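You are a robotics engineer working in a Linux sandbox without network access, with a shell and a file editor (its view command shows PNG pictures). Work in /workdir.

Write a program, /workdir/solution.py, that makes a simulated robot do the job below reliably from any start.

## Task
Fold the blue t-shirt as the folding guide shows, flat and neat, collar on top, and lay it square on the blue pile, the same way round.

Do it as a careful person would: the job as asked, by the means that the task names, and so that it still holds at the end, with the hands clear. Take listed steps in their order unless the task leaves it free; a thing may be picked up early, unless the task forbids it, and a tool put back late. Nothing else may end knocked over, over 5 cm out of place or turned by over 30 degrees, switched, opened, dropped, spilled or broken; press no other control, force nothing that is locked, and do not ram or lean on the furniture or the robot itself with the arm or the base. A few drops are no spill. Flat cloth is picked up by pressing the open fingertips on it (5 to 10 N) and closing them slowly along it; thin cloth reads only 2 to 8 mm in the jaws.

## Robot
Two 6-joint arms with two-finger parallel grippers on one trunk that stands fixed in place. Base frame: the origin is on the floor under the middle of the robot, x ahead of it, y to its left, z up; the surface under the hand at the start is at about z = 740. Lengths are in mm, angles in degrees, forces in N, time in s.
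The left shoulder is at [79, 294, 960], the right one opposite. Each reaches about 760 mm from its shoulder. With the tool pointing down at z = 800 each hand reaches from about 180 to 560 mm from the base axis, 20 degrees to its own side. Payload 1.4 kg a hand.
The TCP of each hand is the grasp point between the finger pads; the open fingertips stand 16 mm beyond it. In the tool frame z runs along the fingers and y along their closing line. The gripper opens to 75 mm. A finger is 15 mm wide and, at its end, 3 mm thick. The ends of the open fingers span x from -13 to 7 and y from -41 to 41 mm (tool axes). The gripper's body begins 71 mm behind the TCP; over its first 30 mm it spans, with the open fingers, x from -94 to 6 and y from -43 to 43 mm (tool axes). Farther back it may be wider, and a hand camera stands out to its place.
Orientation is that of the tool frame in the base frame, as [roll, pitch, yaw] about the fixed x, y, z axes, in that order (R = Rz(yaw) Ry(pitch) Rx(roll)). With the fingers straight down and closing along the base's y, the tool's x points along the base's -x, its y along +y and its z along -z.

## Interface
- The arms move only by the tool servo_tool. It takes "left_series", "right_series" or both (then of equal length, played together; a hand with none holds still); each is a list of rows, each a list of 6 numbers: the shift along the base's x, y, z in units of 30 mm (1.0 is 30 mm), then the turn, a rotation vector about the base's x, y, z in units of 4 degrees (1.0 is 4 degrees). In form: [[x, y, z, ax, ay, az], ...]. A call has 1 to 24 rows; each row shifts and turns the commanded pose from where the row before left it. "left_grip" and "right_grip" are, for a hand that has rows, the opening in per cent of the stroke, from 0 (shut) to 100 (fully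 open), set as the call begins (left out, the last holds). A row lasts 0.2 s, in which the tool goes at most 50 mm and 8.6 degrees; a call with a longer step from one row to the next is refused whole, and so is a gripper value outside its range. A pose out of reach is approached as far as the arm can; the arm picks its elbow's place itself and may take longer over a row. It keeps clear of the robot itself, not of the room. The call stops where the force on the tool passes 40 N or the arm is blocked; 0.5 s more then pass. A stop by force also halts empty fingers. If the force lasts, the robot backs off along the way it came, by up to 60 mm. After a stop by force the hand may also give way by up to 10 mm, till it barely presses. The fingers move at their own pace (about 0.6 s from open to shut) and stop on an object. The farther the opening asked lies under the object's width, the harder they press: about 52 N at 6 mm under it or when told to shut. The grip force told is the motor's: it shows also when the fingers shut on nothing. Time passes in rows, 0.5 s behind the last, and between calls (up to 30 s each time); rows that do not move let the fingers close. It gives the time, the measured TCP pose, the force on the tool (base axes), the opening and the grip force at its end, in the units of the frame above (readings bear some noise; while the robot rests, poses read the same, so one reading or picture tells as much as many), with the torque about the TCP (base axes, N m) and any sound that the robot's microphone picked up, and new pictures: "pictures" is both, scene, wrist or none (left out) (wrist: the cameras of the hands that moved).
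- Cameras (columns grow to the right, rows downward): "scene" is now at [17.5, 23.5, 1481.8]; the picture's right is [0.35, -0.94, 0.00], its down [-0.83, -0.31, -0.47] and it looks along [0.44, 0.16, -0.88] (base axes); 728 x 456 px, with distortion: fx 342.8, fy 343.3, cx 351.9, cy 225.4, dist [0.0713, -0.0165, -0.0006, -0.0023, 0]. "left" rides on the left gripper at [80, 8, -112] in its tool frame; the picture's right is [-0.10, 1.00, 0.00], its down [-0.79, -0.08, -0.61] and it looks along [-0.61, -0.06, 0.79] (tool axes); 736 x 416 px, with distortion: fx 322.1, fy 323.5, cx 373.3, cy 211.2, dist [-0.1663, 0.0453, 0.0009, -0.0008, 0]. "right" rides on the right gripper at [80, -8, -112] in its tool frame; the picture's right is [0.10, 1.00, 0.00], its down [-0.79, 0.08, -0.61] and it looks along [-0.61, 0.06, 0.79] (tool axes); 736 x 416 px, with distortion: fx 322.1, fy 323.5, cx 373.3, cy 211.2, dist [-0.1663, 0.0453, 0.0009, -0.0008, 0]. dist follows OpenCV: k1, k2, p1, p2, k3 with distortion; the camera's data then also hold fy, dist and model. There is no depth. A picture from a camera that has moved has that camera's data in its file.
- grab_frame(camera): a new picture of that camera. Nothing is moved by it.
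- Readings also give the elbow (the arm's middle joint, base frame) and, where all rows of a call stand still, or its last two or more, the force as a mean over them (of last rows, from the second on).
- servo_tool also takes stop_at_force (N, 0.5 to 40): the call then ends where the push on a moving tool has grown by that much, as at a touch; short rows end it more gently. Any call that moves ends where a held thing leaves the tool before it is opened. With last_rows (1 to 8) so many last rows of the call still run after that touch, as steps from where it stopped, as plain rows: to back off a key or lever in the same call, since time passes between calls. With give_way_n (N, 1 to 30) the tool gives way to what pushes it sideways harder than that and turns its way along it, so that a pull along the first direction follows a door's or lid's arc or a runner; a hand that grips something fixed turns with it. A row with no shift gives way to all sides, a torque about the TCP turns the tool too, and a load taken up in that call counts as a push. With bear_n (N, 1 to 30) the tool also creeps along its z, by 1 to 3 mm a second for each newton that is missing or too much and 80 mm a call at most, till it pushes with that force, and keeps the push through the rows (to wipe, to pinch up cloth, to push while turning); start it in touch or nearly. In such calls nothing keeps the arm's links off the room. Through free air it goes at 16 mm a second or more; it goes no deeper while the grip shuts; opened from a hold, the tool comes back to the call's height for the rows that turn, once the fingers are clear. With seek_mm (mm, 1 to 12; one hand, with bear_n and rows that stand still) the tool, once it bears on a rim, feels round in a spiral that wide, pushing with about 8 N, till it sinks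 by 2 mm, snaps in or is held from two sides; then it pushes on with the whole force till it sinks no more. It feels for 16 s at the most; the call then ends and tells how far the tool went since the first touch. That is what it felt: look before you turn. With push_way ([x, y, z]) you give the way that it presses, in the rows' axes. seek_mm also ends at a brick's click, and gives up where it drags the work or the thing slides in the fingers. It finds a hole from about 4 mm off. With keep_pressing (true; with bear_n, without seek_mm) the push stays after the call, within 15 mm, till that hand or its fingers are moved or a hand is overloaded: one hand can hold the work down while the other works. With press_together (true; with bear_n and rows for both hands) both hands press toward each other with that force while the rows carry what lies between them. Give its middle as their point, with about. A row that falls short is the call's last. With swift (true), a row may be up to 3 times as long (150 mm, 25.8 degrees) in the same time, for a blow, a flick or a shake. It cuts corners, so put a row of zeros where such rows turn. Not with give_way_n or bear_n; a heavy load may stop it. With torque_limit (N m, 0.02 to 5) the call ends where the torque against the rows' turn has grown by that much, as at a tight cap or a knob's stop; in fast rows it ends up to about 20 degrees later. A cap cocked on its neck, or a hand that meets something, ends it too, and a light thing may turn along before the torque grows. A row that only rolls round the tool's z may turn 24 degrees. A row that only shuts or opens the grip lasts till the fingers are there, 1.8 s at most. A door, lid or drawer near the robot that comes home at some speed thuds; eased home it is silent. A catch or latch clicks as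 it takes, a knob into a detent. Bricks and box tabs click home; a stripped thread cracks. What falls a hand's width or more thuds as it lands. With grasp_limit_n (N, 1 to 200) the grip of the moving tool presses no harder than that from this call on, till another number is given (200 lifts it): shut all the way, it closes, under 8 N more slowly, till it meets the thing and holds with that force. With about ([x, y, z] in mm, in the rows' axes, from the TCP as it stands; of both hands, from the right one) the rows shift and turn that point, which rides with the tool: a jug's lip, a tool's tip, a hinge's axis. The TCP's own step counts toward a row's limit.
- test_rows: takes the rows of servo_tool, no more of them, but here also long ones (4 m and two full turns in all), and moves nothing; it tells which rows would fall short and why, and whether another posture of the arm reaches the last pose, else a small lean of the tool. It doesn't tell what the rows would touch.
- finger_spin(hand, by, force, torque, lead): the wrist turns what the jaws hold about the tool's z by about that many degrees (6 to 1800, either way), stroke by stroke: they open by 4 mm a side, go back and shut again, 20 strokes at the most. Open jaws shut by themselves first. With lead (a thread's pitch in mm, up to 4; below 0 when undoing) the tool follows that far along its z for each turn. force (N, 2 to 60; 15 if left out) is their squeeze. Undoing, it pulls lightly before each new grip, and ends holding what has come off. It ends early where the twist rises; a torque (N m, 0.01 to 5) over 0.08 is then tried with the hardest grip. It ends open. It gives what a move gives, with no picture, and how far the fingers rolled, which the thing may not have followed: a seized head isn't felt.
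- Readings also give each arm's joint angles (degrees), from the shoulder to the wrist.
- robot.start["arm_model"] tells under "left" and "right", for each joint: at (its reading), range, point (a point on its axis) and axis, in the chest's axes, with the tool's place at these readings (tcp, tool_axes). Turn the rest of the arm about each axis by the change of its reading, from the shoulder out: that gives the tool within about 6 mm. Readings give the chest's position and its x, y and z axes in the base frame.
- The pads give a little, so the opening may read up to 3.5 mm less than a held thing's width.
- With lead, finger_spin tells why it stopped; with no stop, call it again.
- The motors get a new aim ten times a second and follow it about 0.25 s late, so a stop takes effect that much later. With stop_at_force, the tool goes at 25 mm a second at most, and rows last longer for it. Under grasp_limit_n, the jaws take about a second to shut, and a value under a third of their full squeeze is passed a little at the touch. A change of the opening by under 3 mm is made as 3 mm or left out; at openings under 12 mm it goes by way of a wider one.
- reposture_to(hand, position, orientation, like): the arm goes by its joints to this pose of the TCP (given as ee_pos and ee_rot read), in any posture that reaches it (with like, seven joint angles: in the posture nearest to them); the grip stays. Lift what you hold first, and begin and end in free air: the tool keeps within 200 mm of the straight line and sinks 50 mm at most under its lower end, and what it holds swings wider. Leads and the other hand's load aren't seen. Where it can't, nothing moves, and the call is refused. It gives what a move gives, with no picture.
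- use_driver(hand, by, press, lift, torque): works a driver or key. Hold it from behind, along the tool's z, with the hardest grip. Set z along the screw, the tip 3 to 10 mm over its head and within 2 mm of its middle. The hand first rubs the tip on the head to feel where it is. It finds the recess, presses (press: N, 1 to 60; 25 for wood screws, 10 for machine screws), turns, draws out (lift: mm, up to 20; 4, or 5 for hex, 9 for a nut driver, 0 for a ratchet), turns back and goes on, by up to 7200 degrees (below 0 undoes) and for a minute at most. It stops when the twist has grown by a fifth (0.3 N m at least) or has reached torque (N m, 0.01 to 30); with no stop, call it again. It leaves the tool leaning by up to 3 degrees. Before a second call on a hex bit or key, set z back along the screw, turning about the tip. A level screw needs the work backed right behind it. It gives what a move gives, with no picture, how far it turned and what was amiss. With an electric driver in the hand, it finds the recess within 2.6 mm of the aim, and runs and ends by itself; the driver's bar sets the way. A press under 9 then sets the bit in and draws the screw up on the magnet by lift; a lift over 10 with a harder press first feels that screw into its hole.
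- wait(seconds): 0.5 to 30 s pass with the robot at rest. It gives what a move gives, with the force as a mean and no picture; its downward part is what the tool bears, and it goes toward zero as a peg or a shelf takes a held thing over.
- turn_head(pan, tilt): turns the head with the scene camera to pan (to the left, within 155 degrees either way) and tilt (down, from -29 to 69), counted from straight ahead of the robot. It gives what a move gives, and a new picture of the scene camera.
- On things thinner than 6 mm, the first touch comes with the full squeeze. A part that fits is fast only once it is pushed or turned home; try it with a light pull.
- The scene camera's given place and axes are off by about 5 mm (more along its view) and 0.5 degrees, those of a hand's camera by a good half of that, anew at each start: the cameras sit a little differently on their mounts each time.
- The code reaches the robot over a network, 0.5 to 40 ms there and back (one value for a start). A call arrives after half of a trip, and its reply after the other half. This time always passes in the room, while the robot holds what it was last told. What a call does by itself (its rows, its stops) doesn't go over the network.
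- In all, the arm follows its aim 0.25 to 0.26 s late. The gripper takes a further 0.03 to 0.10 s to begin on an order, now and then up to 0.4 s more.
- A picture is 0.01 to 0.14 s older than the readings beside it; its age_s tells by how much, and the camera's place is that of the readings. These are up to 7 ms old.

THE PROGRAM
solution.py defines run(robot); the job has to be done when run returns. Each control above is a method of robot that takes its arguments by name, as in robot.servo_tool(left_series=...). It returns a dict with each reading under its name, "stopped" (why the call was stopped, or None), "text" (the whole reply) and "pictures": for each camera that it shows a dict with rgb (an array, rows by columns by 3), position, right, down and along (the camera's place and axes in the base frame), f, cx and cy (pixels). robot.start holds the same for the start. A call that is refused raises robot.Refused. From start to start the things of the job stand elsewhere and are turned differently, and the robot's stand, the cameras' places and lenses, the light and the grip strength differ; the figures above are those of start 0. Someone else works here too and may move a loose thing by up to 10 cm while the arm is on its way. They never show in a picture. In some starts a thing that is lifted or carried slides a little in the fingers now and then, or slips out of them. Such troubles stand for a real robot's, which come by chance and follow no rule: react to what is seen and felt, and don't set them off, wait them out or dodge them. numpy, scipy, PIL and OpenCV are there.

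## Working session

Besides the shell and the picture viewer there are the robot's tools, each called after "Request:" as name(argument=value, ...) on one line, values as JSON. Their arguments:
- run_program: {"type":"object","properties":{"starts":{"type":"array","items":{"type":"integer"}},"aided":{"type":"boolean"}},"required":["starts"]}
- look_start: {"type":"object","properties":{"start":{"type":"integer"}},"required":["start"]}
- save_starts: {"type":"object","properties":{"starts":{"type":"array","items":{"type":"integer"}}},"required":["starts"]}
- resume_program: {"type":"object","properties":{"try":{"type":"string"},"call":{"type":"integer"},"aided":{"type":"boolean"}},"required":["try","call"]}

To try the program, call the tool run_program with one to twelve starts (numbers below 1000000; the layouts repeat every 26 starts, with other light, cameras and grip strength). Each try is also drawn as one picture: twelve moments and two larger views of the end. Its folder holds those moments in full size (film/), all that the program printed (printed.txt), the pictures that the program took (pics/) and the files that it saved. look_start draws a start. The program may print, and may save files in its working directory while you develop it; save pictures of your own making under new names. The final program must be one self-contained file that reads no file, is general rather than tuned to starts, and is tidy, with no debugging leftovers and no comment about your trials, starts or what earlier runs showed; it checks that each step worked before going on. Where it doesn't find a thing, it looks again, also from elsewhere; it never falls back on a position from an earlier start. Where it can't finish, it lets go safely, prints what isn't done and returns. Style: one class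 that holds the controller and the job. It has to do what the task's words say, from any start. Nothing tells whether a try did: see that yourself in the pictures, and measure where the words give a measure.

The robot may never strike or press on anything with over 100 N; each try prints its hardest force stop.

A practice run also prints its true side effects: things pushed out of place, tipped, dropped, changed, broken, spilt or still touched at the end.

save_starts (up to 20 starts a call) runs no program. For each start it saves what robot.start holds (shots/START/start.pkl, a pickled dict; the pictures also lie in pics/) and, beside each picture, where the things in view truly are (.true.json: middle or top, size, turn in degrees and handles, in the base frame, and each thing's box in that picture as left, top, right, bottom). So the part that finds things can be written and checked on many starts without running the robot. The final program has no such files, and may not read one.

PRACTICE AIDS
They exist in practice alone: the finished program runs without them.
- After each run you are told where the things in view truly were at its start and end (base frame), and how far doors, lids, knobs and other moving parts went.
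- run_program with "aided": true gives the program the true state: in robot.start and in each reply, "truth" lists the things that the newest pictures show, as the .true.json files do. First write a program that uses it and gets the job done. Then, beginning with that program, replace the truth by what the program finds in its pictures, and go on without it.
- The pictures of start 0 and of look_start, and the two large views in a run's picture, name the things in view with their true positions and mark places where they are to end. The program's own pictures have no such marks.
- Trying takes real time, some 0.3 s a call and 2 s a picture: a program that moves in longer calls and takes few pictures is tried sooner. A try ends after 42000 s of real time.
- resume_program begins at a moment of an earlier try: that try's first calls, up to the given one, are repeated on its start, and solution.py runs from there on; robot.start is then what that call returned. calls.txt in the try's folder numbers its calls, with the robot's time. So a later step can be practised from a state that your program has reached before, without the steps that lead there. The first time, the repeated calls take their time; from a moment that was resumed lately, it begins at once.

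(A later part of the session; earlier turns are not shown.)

View /tmp/a.png

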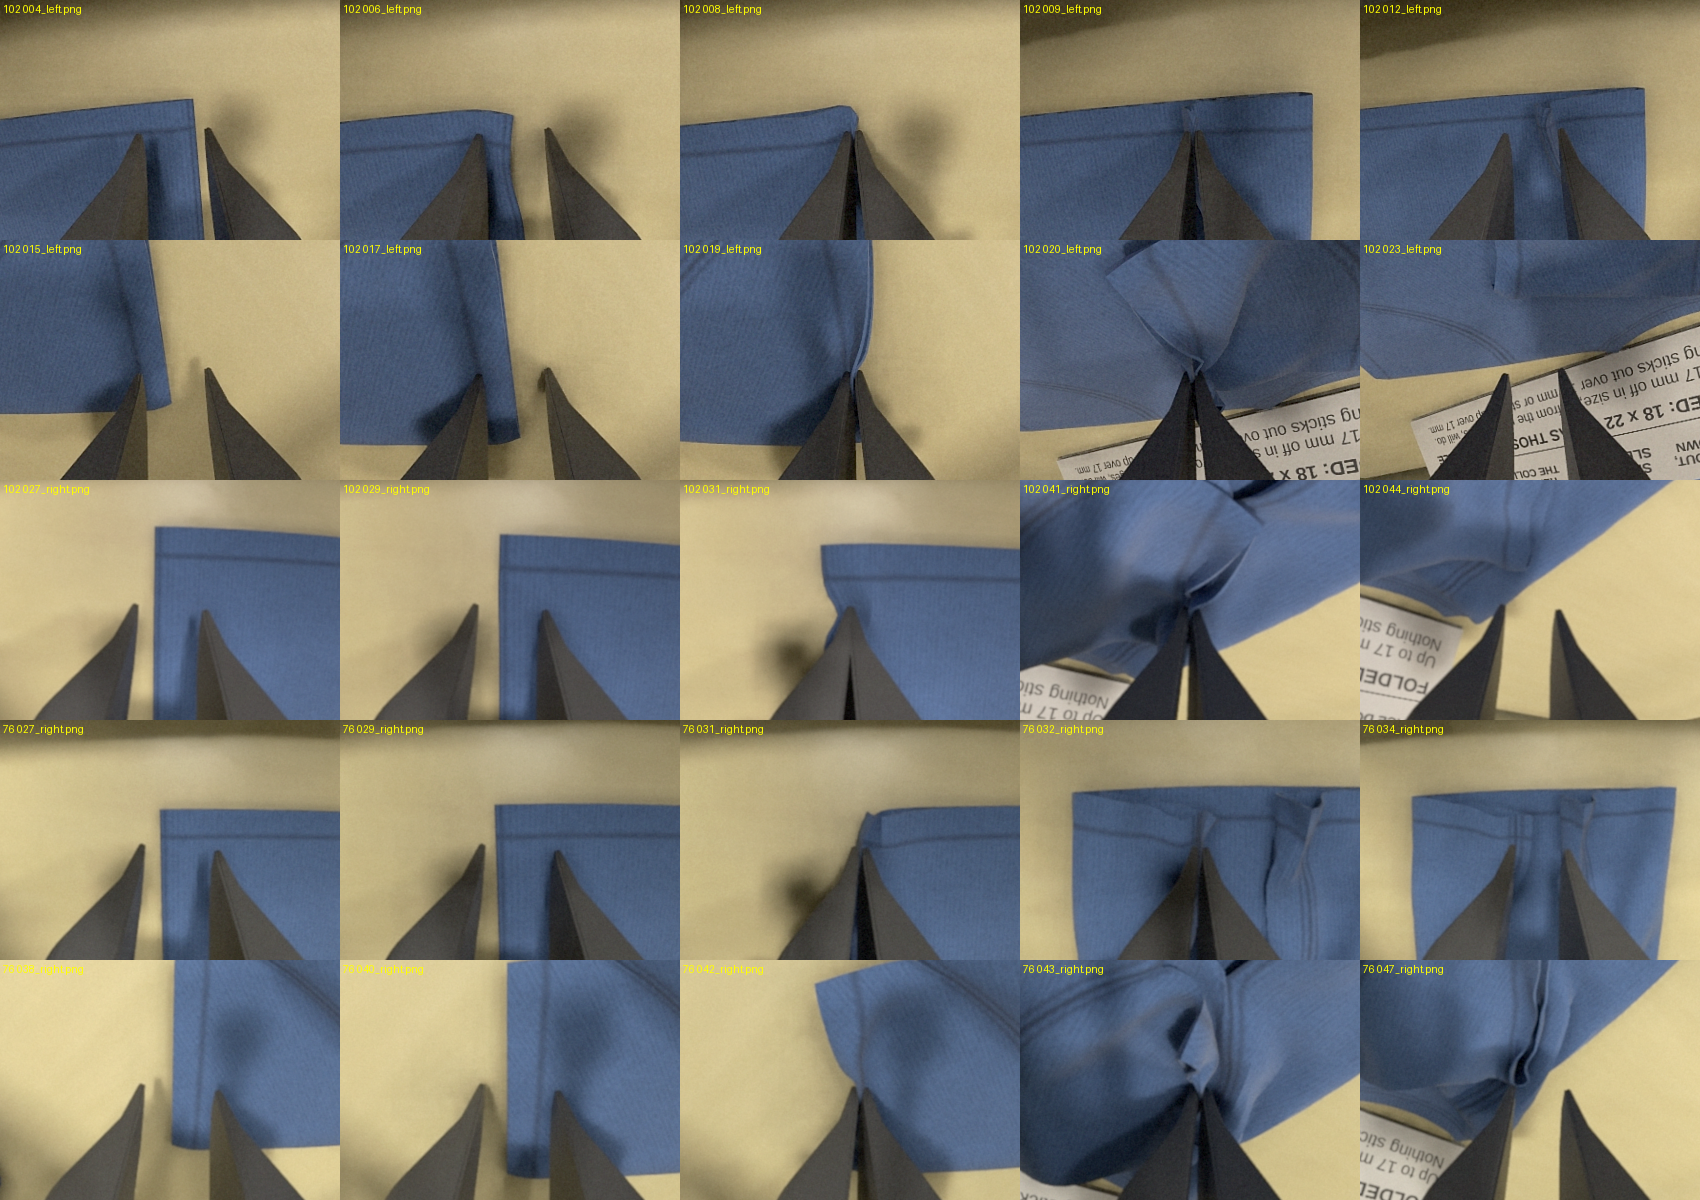

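```bash
cd /workdir; ls; ls dev runs; cat dev/lib.py
```

```text
dev
pics
runs
shots
solution.py
start0
dev:
bot2.py
crop.py
e1.py
e2.py
fake.py
kin.py
lib.py
mont.py
see.py
tops.py
vis.py

runs:
003_start7
004_start2
004_start28
004_start54
005_start102
005_start128
005_start154
005_start24
005_start50
005_start76
006_start102
006_start24
006_start50
006_start76
import numpy as np, time, os
from scipy.spatial.transform import Rotation as Rot, Slerp
DOWN=np.diag([-1.,1,-1]); IDX=[0,1,3,4,5,6]; H=('left','right'); TABLE=740.
def tool(yaw,pitch=0,roll=0):
    return Rot.from_euler('ZYX',[yaw,-pitch,roll],degrees=True).as_matrix()@DOWN
class Kin:
    def __init__(s,m,chest=(0,0,960)):
        s.at=np.array(m['at'])[IDX]; s.rng=np.array(m['range'])[IDX]
        s.pt=np.array(m['point'])[IDX]+chest; s.ax=np.array(m['axis'])[IDX]
        s.ax/=np.linalg.norm(s.ax,axis=1)[:,None]
        s.tcp=np.array(m['tcp'])+chest; s.R=Rot.from_matrix(np.array(m['tool_axes']).T).as_matrix()
    def fk(s,q):
        R=np.eye(3); t=np.zeros(3); pts=[];axs=[]
        for i in range(6):
            pts.append(R@s.pt[i]+t); axs.append(R@s.ax[i])
            a=s.ax[i]; th=np.radians(q[i]-s.at[i])
            K=np.array([[0,-a[2],a[1]],[a[2],0,-a[0]],[-a[1],a[0],0]])
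            Ri=np.eye(3)+np.sin(th)*K+(1-np.cos(th))*K@K
            t=t+R@(s.pt[i]-Ri@s.pt[i]); R=R@Ri
        return R@s.tcp+t,R@s.R,np.array(pts),np.array(axs)
    def ik(s,p,R,q0=None,margin=3):
        q=s.at.copy() if q0 is None else np.array(q0,float)
        for it in range(50):
            pp,RR,pts,axs=s.fk(q)
            e=np.r_[p-pp,200*Rot.from_matrix(R@RR.T).as_rotvec()]
            if np.linalg.norm(e)<0.2: break
            J=np.vstack([np.cross(axs,pp-pts).T,200*axs.T])
            dq=np.degrees(np.linalg.solve(J.T@J+100*np.eye(6),J.T@e))
            dq*=min(1,20/np.abs(dq).max())
            q=np.clip(q+dq,s.rng[:,0]+margin,s.rng[:,1]-margin)
        return q,np.linalg.norm(e)
class Bot:
    def __init__(s,robot):
        s.robot=robot; s.r=robot.start; s.T0=time.time(); s.f=open('log.txt','w'); s.n=0
        s.cmd={h:s.meas(h) for h in H}
        s.start=int(os.getcwd().split('start')[-1].split('_')[0]) if 'start' in os.getcwd() else -1
    def log(s,*a): print(*a,file=s.f,flush=True)
    def meas(s,h): return np.array(s.r[h+'_ee_pos'],float),Rot.from_euler('xyz',s.r[h+'_ee_rot'],degrees=True).as_matrix()
    def note(s,tag,hs):
        r=s.r; s.n+=1
        for h in hs:
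            p,R=s.meas(h)
            s.log(s.n,tag,h[0],'t',r['time_s'],p,'off',(p-s.cmd[h][0]).round(1),Rot.from_matrix(R@s.cmd[h][1].T).as_rotvec(degrees=True).round(1),'F',r[h+'_ft_force'],'w',r[h+'_gripper_width'],r['stopped'] or '','real %.0f'%(time.time()-s.T0),r.get('sound') or '')
        for l in r['text'].split('\n'):
            if 'short' in l or 'left the' in l: s.log('   !',l)
    def move(s,paths,tag='',speed=200,turn=40,grip=None,hold=0,**k):
        """paths: hand -> list of (p,R), equal lengths"""
        hs=list(paths); rows={h:[] for h in hs}; cur={h:s.cmd[h] for h in hs}
        for i in range(len(paths[hs[0]])):
            d={h:(np.array(paths[h][i][0],float)-cur[h][0],Rot.from_matrix(paths[h][i][1]@cur[h][1].T).as_rotvec(degrees=True)) for h in hs}
            n=max(1,*[int(np.ceil(max(np.linalg.norm(a)/(speed*.2),np.linalg.norm(b)/(turn*.2))-1e-6)) for a,b in d.values()])
            for h in hs:
                rows[h]+=[list(d[h][0]/n/30)+list(d[h][1]/n/4)]*n; cur[h]=(np.array(paths[h][i][0],float),paths[h][i][1])
        for h in hs: rows[h]+=[[0]*6]*hold
        N=len(rows[hs[0]]); pics=k.pop('pictures',None)
        for i in range(0,N,24):
            a={h+'_series':rows[h][i:i+24] for h in hs}
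            if grip is not None: a.update({h+'_grip':(grip[h] if isinstance(grip,dict) else grip)/.75 for h in hs})
            if pics and i+24>=N: a['pictures']=pics
            s.r=s.robot.servo_tool(**a,**k)
            if i+24>=N or s.r['stopped']: s.cmd.update(cur)
            s.note(tag,hs)
            if s.r['stopped']:
                for h in hs: s.cmd[h]=s.meas(h)
                break
        return s.r
    def still(s,hs,n,tag,**k): return s.move({h:[s.cmd[h]] for h in hs},tag,hold=n-1,**k)
    def park(s,hs=H):
        P={'left':np.array([260,470,950.]),'right':np.array([200,-600,950.])}
        up={h:(np.r_[s.cmd[h][0][:2],max(s.cmd[h][0][2],880)],s.cmd[h][1]) for h in hs}
        for h in hs:
            b=np.array([60,300 if h=='left' else -300]); d=up[h][0][:2]-b; n=np.linalg.norm(d)
            if n>450: up[h][0][:2]=b+d*(n-40)/n
        s.move({h:[up[h],(P[h],tool(20 if h=='left' else -30))] for h in hs},'park',speed=245)
    def look(s):
        r=s.robot.grab_frame(camera='scene'); s.n+=1
        t=[x for x in r.get('truth',[]) if x['name']=='blue t-shirt']
        s.log(s.n,'look',t); s.seen=r; return t[0] if t else None
    def pinch(s,G,opening=30,force=7,pics='wrist'):
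        """G: hand -> (xy,R)"""
        hs=list(G); zt={h:TABLE+16*abs(G[h][1][2,2]) for h in hs}
        P={h:np.r_[G[h][0],0]-np.r_[16*G[h][1][:2,2],0] for h in hs}
        s.move({h:[(P[h]+[0,0,zt[h]+100],G[h][1]),(P[h]+[0,0,zt[h]+30],G[h][1])] for h in hs},'over',speed=245,grip=opening)
        s.move({h:[(P[h]+[0,0,zt[h]+12]-(s.meas(h)[0]-s.cmd[h][0])*[.5,.5,1],G[h][1])] for h in hs},'near',speed=60)
        s.still(hs,7,'bear',bear_n=force,push_way=[0,0,-1],pictures=pics)
        s.still(hs,4,'shut',bear_n=force,push_way=[0,0,-1],grip=0,pictures=pics)
        for h in hs: s.cmd[h]=(np.r_[s.cmd[h][0][:2],s.meas(h)[0][2]-4],s.cmd[h][1])
class Frame:
    def __init__(s,o,a): s.o=np.array(o[:2],float); s.a=a; c,n=np.cos(np.radians(a)),np.sin(np.radians(a)); s.U=np.array([c,n]); s.V=np.array([-n,c])
    def __call__(s,u,v): return s.o+u*s.U+v*s.V
def true_frame(t):
    c=np.array(t['own_corners'])[:,:2]; o=(c[0]+c[1])/2; d=np.array(t['neck'][:2])-o
    return Frame(o,np.degrees(np.arctan2(d[1],d[0])))
def slerp(A,B,t): return Rot.from_rotvec(t*Rot.from_matrix(B@A.T).as_rotvec()).as_matrix()@A
def arc(a,b,R0,R1,peak=.8,zend=12,n=10):
    """fingertip path from table point a to b; gives TCP poses"""
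    out=[]; d=np.linalg.norm(b-a)/2
    for i in range(1,n+1):
        th=np.pi*i/n; f=(1-np.cos(th))/2; f=.7*f+.3*i/n; R=slerp(R0,R1,i/n)
        tip=np.r_[a+(b-a)*f,TABLE+peak*d*np.sin(th)+zend*i/n]
        out.append((tip-16*R[:,2],R))
    return out
```

```bash
cd /workdir; cat dev/see.py; cat dev/bot2.py; cat dev/e2.py
```

```text
import cv2
from scipy.optimize import least_squares
from scipy.spatial import cKDTree
HALF=[(0,165),(261,165),(250,204),(333,256),(342,253),(394,166),(429,78),(444,54),(433,28)]
OUTLINE=np.array(HALF+[(430,0)]+[(u,-v) for u,v in HALF[::-1]],float)
def dense(poly,step=1.,closed=True):
    poly=np.asarray(poly,float); nxt=np.roll(poly,-1,0)
    n=len(poly) if closed else len(poly)-1
    return np.vstack([np.linspace(poly[i],nxt[i],max(1,int(np.linalg.norm(nxt[i]-poly[i])/step)),endpoint=False) for i in range(n)])
def project(c,P):
    d=np.asarray(P,float)-c['position']; z=d@c['along']; z=np.where(z>1,z,1e-3); x=d@c['right']/z; y=d@c['down']/z
    k1,k2,p1,p2,k3=c['dist']; r2=x*x+y*y; g=1+k1*r2+k2*r2**2+k3*r2**3
    xd=x*g+2*p1*x*y+p2*(r2+2*x*x); yd=y*g+p1*(r2+2*y*y)+2*p2*x*y
    uv=np.stack([c['f']*xd+c['cx'],c['fy']*yd+c['cy']],-1); uv[r2>3.0]=-1e4
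    return uv
class View:
    """a picture laid onto a level plane"""
    def __init__(s,pic,z,lo=(120,-720),hi=(880,560),mm=1.5):
        s.lo=np.array(lo,float); s.mm=mm; s.pic=pic; s.z=z
        X,Y=np.meshgrid(np.arange(lo[0],hi[0],mm),np.arange(lo[1],hi[1],mm),indexing='ij')
        uv=project(pic,np.stack([X,Y,np.full(X.shape,z)],-1)).astype(np.float32)
        f=cv2.GaussianBlur(pic['rgb'].astype(np.float32),(0,0),.7)
        b=(f[...,2]-f[...,0])/(f.sum(-1)+15)
        h,e=np.histogram(b,np.arange(.11,.4,.01)); blue=e[h.argmax()]+.005 if h.max()>300 else .2
        s.rgb=f=cv2.remap(f,uv[...,0],uv[...,1],cv2.INTER_LINEAR)
        valid=(uv[...,0]>1)&(uv[...,1]>1)&(uv[...,0]<b.shape[1]-2)&(uv[...,1]<b.shape[0]-2)
        s.b=b=(f[...,2]-f[...,0])/(f.sum(-1)+15)-blue
        k=lambda r:cv2.getStructuringElement(cv2.MORPH_ELLIPSE,(2*int(round(r/mm))+1,)*2)
        core=cv2.morphologyEx(((b>-.11)&valid).astype(np.uint8),cv2.MORPH_OPEN,k(3))
        s.table=cv2.morphologyEx(((b<-.285)&valid&(f.mean(-1)>35)).astype(np.uint8),cv2.MORPH_OPEN,k(2))
        s.cloth=((b>-.21)&(cv2.dilate(core,k(4))>0)).astype(np.uint8)
        near=cv2.dilate(s.table,k(6))>0
        rim=(s.cloth>0)&(cv2.erode(s.cloth,np.array([[0,1,0],[1,1,1],[0,1,0]],np.uint8))==0)
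        s.edge=s.lo+mm*np.argwhere(rim&near)
    def at(s,m,P):
        i=np.round((np.asarray(P)-s.lo)/s.mm).astype(int)
        ok=(i>=0).all(-1)&(i[...,0]<m.shape[0])&(i[...,1]<m.shape[1])
        return np.where(ok,m[i[...,0].clip(0,m.shape[0]-1),i[...,1].clip(0,m.shape[1]-1)],0)
class Frame:
    def __init__(s,o,a): s.o=np.array(o[:2],float); s.a=a; c,n=np.cos(np.radians(a)),np.sin(np.radians(a)); s.U=np.array([c,n]); s.V=np.array([-n,c]); s.M=np.array([s.U,s.V])
    def __call__(s,u,v): return s.o+u*s.U+v*s.V
    def out(s,P): return s.o+np.asarray(P)@s.M
    def into(s,P): return (np.asarray(P)-s.o)@s.M.T
    def __repr__(s): return 'Frame(%.1f,%.1f,%.2f)'%(*s.o,s.a)
def fit(edge,model,F,reach=(25,10,5)):
    tree=cKDTree(model); x=np.r_[F.o,F.a]
    for r in reach:
        E=edge[tree.query(Frame(x,x[2]).into(edge))[0]<r]
        if len(E)<20: return F,0
        x0=x.copy()
        x=least_squares(lambda x:np.r_[tree.query(Frame(x,x[2]).into(E))[0],.03*(x-x0)],x,loss='soft_l1',f_scale=2,diff_step=None,x_scale=[1,1,.2],max_nfev=30).x
    F=Frame(x,x[2]); return F,(cKDTree(F.into(edge)).query(model)[0]<4).mean()
def find_shirt(v):
    k=4; img=(v.cloth.astype(np.float32)-v.table)[::k,::k]; mm=v.mm*k; n=int(330/mm); best=(-1e9,)
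    img=cv2.copyMakeBorder(img,n,n,n,n,cv2.BORDER_CONSTANT,value=0)
    for a in range(-180,180,6):
        t=np.zeros((2*n+1,)*2,np.uint8); P=Frame((0,0),a).out(OUTLINE-[220,0])/mm+n
        cv2.fillPoly(t,[np.round(P[:,::-1]).astype(np.int32)],1)
        t=2*t.astype(np.float32)-cv2.dilate(t,np.ones((9,9),np.uint8))
        r=cv2.matchTemplate(img,t,cv2.TM_CCORR); i=np.unravel_index(r.argmax(),r.shape)
        if r[i]>best[0]: best=(r[i],Frame(Frame(v.lo+mm*np.array(i),a)(-220,0),a))
    return fit(v.edge,dense(OUTLINE,.5),best[1])
BASE={'left':np.array([60.,300]),'right':np.array([60.,-300])}
def unit(a): a=np.asarray(a,float); return a/np.linalg.norm(a)
def ang(d): return np.degrees(np.arctan2(d[1],d[0]))
def wrap(a): return (a+180)%360-180
def tip(xy,h,R): return (np.r_[xy,TABLE+h]-16*R[:,2],R)
class Bot2(Bot):
    def __init__(s,robot):
        super().__init__(robot)
        s.kin={h:Kin(robot.start['arm_model'][h]) for h in H}; s.bias=np.zeros(2); s.v=None
    def q(s,h): return np.array(s.r[h+'_joint angles'])[IDX]
    def ok(s,h,poses):
        q=None
        for p,R in poses:
            if q is None:
                a=ang(p[:2]-BASE[h])*(1 if h=='right' else -1); q=np.array([a,40,110,30,90,0.])
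            q,e=s.kin[h].ik(p,R,q)
            if e>1 or q[2]<22: return None
        return q
    def joint_way(s,h,pose,q0=None,n=8):
        k=s.kin[h]; q0=s.q(h) if q0 is None else q0; q1=s.ok(h,[pose])
        if q1 is None: return [pose]*n
        return [k.fk(q0+(q1-q0)*i/n)[:2] for i in range(1,n)]+[pose]
    def park(s,hs=H,first=None):
        P={'left':(np.array([260,470,950.]),tool(20)),'right':(np.array([200,-600,950.]),tool(-30))}; way={}
        for h in hs:
            pre=list(first[h]) if first else []; p,R=pre[-1] if pre else s.cmd[h]
            d=p[:2]-BASE[h]; n=np.linalg.norm(d); up=(np.r_[BASE[h]+d*(n-(30 if n>450 else 0))/n,max(p[2],870)],R)
            way[h]=pre+[up]+s.joint_way(h,P[h],s.kin[h].ik(*up,s.q(h))[0],4)
        s.move(way,'park',speed=245)
    def look(s,z=743):
        t=super().look(); s.v=View(s.seen['pictures']['scene'],z); return t
    def refine(s,h,xy,z=743,scene=None):
        scene=scene or s.v; c=xy+s.bias; R=60; S=24
        w=View(s.r['pictures'][h],z,c-R,c+R+.5,1.)
        g=np.exp(-.5*(np.arange(-R,R+1)/30.)**2)
        sign=lambda v:np.where(v.cloth>0,1.,-1.*(cv2.dilate(v.table,np.ones((7,7),np.uint8))>0)).astype(np.float32)
        T=sign(w)*np.outer(g,g).astype(np.float32)
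        G=np.stack(np.meshgrid(*[np.arange(-R-S,R+S+1)]*2,indexing='ij'),-1)
        I=cv2.GaussianBlur(scene.at(sign(scene),xy+G).astype(np.float32),(0,0),1.5)
        sc=cv2.matchTemplate(I,T,cv2.TM_CCORR); d=np.arange(-S,S+1); sc=sc-.5*(d[:,None]**2+d[None]**2)
        i=np.unravel_index(sc.argmax(),sc.shape); b=s.bias-(np.array(i)-S)
        s.log('   refine',h,xy.round(),'bias',b,'match %.2f'%(sc.max()/np.abs(T).sum())); return b
    def pinch(s,G,opening=32,force=7,pics='wrist',top=3,z=743):
        """G: hand -> (xy as the head sees it, R); gives each hand's bias"""
        hs=list(G)
        s.move({h:s.joint_way(h,tip(G[h][0]+s.bias,90,G[h][1]),n=4)+[tip(G[h][0]+s.bias,top+25,G[h][1])] for h in hs},'over',speed=245,grip=opening,pictures='wrist')
        B={h:s.refine(h,G[h][0],z) for h in hs}; s.bias=np.mean(list(B.values()),0); way={}
        for h in hs:
            p,R=tip(G[h][0]+B[h],top+10,G[h][1]); way[h]=[(p-(s.meas(h)[0]-s.cmd[h][0])*[.5,.5,1],R)]
        s.move(way,'near',speed=100)
        s.still(hs,6,'bear',bear_n=force,push_way=[0,0,-1],pictures=pics)
        s.still(hs,1,'shut',bear_n=force,push_way=[0,0,-1],grip=0,pictures=pics)
        for h in hs: s.cmd[h]=(np.r_[s.cmd[h][0][:2],s.meas(h)[0][2]-4],s.cmd[h][1])
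        return B
    def side_fold(s,h,side,a,n,b,m,peak=.8,zend=14,sweep=35,bite=19,opening=32,pull=0):
        """a: point of the edge, n its outward normal; b, m: where they are to lie"""
        g=a-n*(bite-opening/2); e=b-m*bite; y0=ang(side*n)-90; y1=ang(-side*m)-90; best=None
        for p0 in ((-20,-10,0) if g[0]<270 else (0,10,20,30,38)):
            if s.ok(h,[tip(g+s.bias,z,tool(y0,p0)) for z in (30,0)]) is not None: break
        for p1,r1 in [(p,0) for p in (p0,p0+10,p0+20,p0+30,40) if p<=40]+[(40,10),(40,20),(40,30)]:
            R1=tool(y1,p1,r1*(1 if h=='right' else -1))
            way=arc(g+s.bias,e+s.bias,tool(y0,p0),R1,peak,zend)
            if s.ok(h,way+[tip(e+s.bias+m*sweep,zend,R1)]) is not None: break
        s.log('   fold',h,g.round(),e.round(),round(y0),p0,round(y1),p1,r1)
        s.pinch({h:(g,tool(y0,p0))},opening)
        if s.r[h+'_gripper_width']<.6: s.log('EMPTY'); s.move({h:[tip(g+s.bias,40,tool(y0,p0))]},'up',grip=30); s.park([h]); return False
        way=arc(g+s.bias,e+s.bias,tool(y0,p0),R1,peak,zend)
        way=[(p+np.r_[s.F.U*pull*np.sin(np.pi*(i+1)/len(way)),0],R) for i,(p,R) in enumerate(way)]
        s.move({h:way},'arc',speed=200,pictures='wrist')
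        s.still([h],1,'open',grip=22)
        s.move({h:[tip(e+s.bias+m*sweep,zend,R1),tip(e+s.bias+m*sweep*.5,zend+60,R1)]},'sweep',speed=150,pictures='wrist')
        s.park([h]); return True
    def cuff(s,side,down=48):
        E=s.F.into(s.v.edge); E=E[(E[:,0]>170)&(E[:,0]<400)&(side*E[:,1]>110)&(side*E[:,1]<275)]
        c=E[np.argmax(side*E[:,1]+.15*E[:,0])]; d=np.linalg.norm(E-c,axis=1)
        L=E[(d>18)&(d<80)&(E[:,0]<c[0]-.5*d)]; mid=L.mean(0); t=np.linalg.svd(L-mid)[2][0]; t*=-np.sign(t[0])
        a=mid+t*((c-mid)@t+down); n=np.array([t[1],-t[0]]); n*=np.sign(n[1])*side
        return s.F.out(a),n@s.F.M
    def refit(s,done):
        M=dense(OUTLINE,.5); keep=np.ones(len(M),bool)
        for side in done: keep&=side*M[:,1]<72
        s.F,q=fit(s.v.edge,M[keep],s.F,(15,8,4)); 
        E=s.F.into(s.v.edge); E=E[(abs(E[:,1])<270)]
        prof=lambda side:[int(max([side*w for u,w in E if abs(u-u0)<3 and side*w<(260 if side not in done else 200)],default=0)) for u0 in (10,50,100,150,200,250,300,350,400)]
        s.log('   frame',s.F,round(q,2),prof(1),prof(-1))
def run(robot):
    b=Bot2(robot); v=(b.start//26)%6
    b.park(); b.r=robot.turn_head(pan=-8,tilt=62); b.n+=1
    b.look(); b.F,q=find_shirt(b.v); b.refit([]); W=92; done=[]
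    for side,h in ((1,'left'),(-1,'right')):
        done.append(side)
        def sleeve(down=48,du=0,**k):
            F=b.F; a,n=b.cuff(side,down); t=unit([250-336,204-256]); u,w=np.array([338,256])+t*down
            m=np.array([t[1],side*t[0]]); 
            b.side_fold(h,side,a,n,F(u+du,side*(2*W-w)),m@F.M,**k); b.look(); b.refit(done)
        def corner(u=28,**k):
            F=b.F; b.side_fold(h,side,F(u,side*165),side*F.V,F(u,side*(2*W-165)),-side*F.V,**k); b.look(); b.refit(done)
        if v==0: sleeve(du=30 if side>0 else 45,peak=1.,sweep=25)
        if v==1: sleeve(down=62,du=25,peak=.85 if side>0 else 1.05,pull=25,sweep=25)
        if v==2: corner(); sleeve(sweep=30)
        if v==3: corner(u=20 if side>0 else 40,zend=22,sweep=15,bite=16,opening=28); sleeve(down=35,peak=.9,zend=25,sweep=15,bite=16,opening=28)
```

```bash
cd /workdir; cat dev/fake.py dev/tops.py dev/crop.py dev/mont.py dev/kin.py; nproc; free -g
```

```text
"""dry run of solution.py with still pictures, to catch slips of the pen"""
import sys,os,pickle,copy,numpy as np,glob
sys.path.insert(0,'/workdir/dev'); from vis import load
from scipy.spatial.transform import Rotation as Rot
st=int(sys.argv[1]); os.makedirs(f'/tmp/f_start{st}',exist_ok=True); os.chdir(f'/tmp/f_start{st}')
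ns={}; exec(compile(open('/workdir/solution.py').read(),'solution.py','exec'),ns)
import kin
class R:
    class Refused(Exception): pass
    def __init__(s):
        s.start=pickle.load(open(f'/workdir/shots/{st%26}/start.pkl','rb')); s.r=copy.deepcopy(s.start); s.k=kin.K
        if len(sys.argv)>2: s.r['pictures']['scene']=load(sys.argv[2])
    def servo_tool(s,**a):
        for h in ('left','right'):
            rows=a.get(h+'_series')
            if rows is None: continue
            assert 1<=len(rows)<=24
            p=np.array(s.r[h+'_ee_pos']); M=Rot.from_euler('xyz',s.r[h+'_ee_rot'],degrees=True); q=np.array(s.r[h+'_joint angles'])[kin.IDX]
            for i,w in enumerate(np.array(rows,float)):
                assert np.linalg.norm(w[:3])*30<=50.01 and np.linalg.norm(w[3:])*4<=8.601,w
                p=p+30*w[:3]; M=Rot.from_rotvec(4*w[3:],degrees=True)*M; q,e=s.k[h].ik(p,M.as_matrix(),q,0)
                if e>3: print('unreachable',h,p.round(),q.round(),round(e))
            s.r[h+'_ee_pos']=list(p.round(1)); s.r[h+'_ee_rot']=list(M.as_euler('xyz',degrees=True)); s.r[h+'_joint angles']=list(np.insert(q,2,0))
            if h+'_grip' in a: s.r[h+'_gripper_width']=max(2.5,a[h+'_grip']*.75)
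        s.r['time_s']+=.5+.2*len(rows if rows is not None else a['left_series']); return copy.deepcopy(s.r)
    def turn_head(s,**a): return copy.deepcopy(s.r)
    def grab_frame(s,**a): return copy.deepcopy(s.r)
    def wait(s,**a): return copy.deepcopy(s.r)
    def test_rows(s,**a): return {'text':'ok','stopped':None}
r=R(); ns['run'](r); print('time',r.r['time_s'])
"""tops.py out run_glob [cols]: top views of all scene pictures (but the first) of the runs"""
import sys,glob,os; sys.path.insert(0,'/workdir/dev')
from vis import *
out=sys.argv[1]; rows=[]
x0,x1,y0,y1=[int(a) for a in os.environ.get('BOX','150,720,-320,300').split(',')]; sc=float(os.environ.get('S',1.6)); skip=int(os.environ.get('SKIP',1)); z=float(os.environ.get('Z',745))
for d in sorted(glob.glob(sys.argv[2]),key=lambda d:int(d.split('start')[-1].split('_')[0])):
    ims=[]
    for f in sorted(glob.glob(d+'/pics/*_scene.png'))[skip:]:
        t=top(load(f),z,x0,x1,y0,y1,sc); t=(t*(200/np.percentile(t.max(-1),90))).clip(0,255).astype(np.uint8); t=grid(t,x1,y1,sc)
        cv2.putText(t,d.split('start')[-1]+':'+os.path.basename(f)[:3],(40,t.shape[0]-6),0,0.5,(255,80,80),2); ims.append(t)
    if ims: rows.append(ims)
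if len(sys.argv)>3:
    n=int(sys.argv[3]); al=sum(rows,[]); rows=[al[i:i+n] for i in range(0,len(al),n)]
n=max(map(len,rows))
Image.fromarray(np.vstack([np.hstack(r+[r[0]*0]*(n-len(r))) for r in rows])).save(out)
import sys
from PIL import Image,ImageDraw
import numpy as np
out=sys.argv[1]; cols=int(sys.argv[2]); box=[int(a) for a in sys.argv[3].split(',')]; fs=sys.argv[4:]
w,h=box[2]-box[0],box[3]-box[1]; k0=box[4] if len(box)>4 else 1; w*=k0; h*=k0
M=Image.new('RGB',(w*cols,h*((len(fs)+cols-1)//cols)))
for k,f in enumerate(fs):
    a=np.array(Image.open(f).convert('RGB').crop(box[:4]).resize((w,h),Image.LANCZOS)).astype(float)
    i=Image.fromarray((255*(a/255*1.25)**0.75).clip(0,255).astype(np.uint8))
    ImageDraw.Draw(i).text((3,3),f.split('start')[-1].replace('/pics/',' '),fill=(255,255,0)); M.paste(i,((k%cols)*w,(k//cols)*h))
M.save(out)
import sys,glob
from PIL import Image,ImageDraw
out=sys.argv[1]; cols=int(sys.argv[2]); fs=sys.argv[3:]
ims=[Image.open(f).convert('RGB') for f in fs]
w=max(i.width for i in ims); h=max(i.height for i in ims)
M=Image.new('RGB',(w*cols,h*((len(ims)+cols-1)//cols)))
for k,(i,f) in enumerate(zip(ims,fs)):
    ImageDraw.Draw(i).text((3,3),f.split('/')[-1],fill=(255,255,0)); M.paste(i,((k%cols)*w,(k//cols)*h))
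M.save(out)
import numpy as np, pickle
from scipy.spatial.transform import Rotation as Rot
from scipy.optimize import least_squares
D=pickle.load(open('/workdir/shots/0/start.pkl','rb'))
IDX=[0,1,3,4,5,6]
class Kin:
    def __init__(s,m,chest=(0,0,960)):
        s.at=np.array(m['at'])[IDX]; s.rng=np.array(m['range'])[IDX]
        s.pt=np.array(m['point'])[IDX]+chest; s.ax=np.array(m['axis'])[IDX]
        s.ax/=np.linalg.norm(s.ax,axis=1)[:,None]
        s.tcp=np.array(m['tcp'])+chest; s.R=Rot.from_matrix(np.array(m['tool_axes']).T).as_matrix()
    def fk(s,q,full=False):
        R=np.eye(3); t=np.zeros(3); pts=[];axs=[]
        for i in range(6):
            pts.append(R@s.pt[i]+t); axs.append(R@s.ax[i])
            a=s.ax[i]; th=np.radians(q[i]-s.at[i])
            K=np.array([[0,-a[2],a[1]],[a[2],0,-a[0]],[-a[1],a[0],0]])
            Ri=np.eye(3)+np.sin(th)*K+(1-np.cos(th))*K@K
            t=t+R@(s.pt[i]-Ri@s.pt[i]); R=R@Ri
        if full: return R@s.tcp+t,R@s.R,np.array(pts),np.array(axs)
        return R@s.tcp+t,R@s.R
    def ik(s,p,R,q0=None,margin=2):
        q=s.at.copy() if q0 is None else np.array(q0,float)
        for it in range(60):
            pp,RR,pts,axs=s.fk(q,True)
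            e=np.r_[p-pp,200*Rot.from_matrix(R@RR.T).as_rotvec()]
            if np.linalg.norm(e)<0.1: break
            J=np.vstack([np.cross(axs,pp-pts).T,200*axs.T])
            dq=np.degrees(np.linalg.solve(J.T@J+100*np.eye(6),J.T@e))
            dq*=min(1,20/np.abs(dq).max())
            q=np.clip(q+dq,s.rng[:,0]+margin,s.rng[:,1]-margin)
        return q,np.linalg.norm(e)
K={h:Kin(D['arm_model'][h]) for h in('left','right')}
DOWN=np.diag([-1.,1,-1])
def tool(yaw,pitch=0,roll=0):
    return Rot.from_euler('ZYX',[yaw,-pitch,roll],degrees=True).as_matrix()@DOWN
if __name__=='__main__':
    for s in (1,2,3):
        d=pickle.load(open(f'/workdir/shots/{s}/start.pkl','rb'))
        for h in K:
            p,R=K[h].fk(np.array(d[h+'_joint angles'])[IDX]); print(p.round(1),d[h+'_ee_pos'],Rot.from_matrix(R).as_euler('xyz',degrees=True).round(1),d[h+'_ee_rot'])
    k=K['left']
    for z in (755,850,950):
      for pitch in (-30,0,15,30,45,60):
        ok=[]
        for r in range(0,800,10):
            q,e=k.ik(np.array([60+r,300,z]),tool(0,pitch))
            if e<1: ok.append(r)
        print(z,pitch,ok[:1],ok[-1:])
2
               total        used        free      shared  buff/cache   available
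Mem:               3           0           3           0           0           3
Swap:              0           0           0
```

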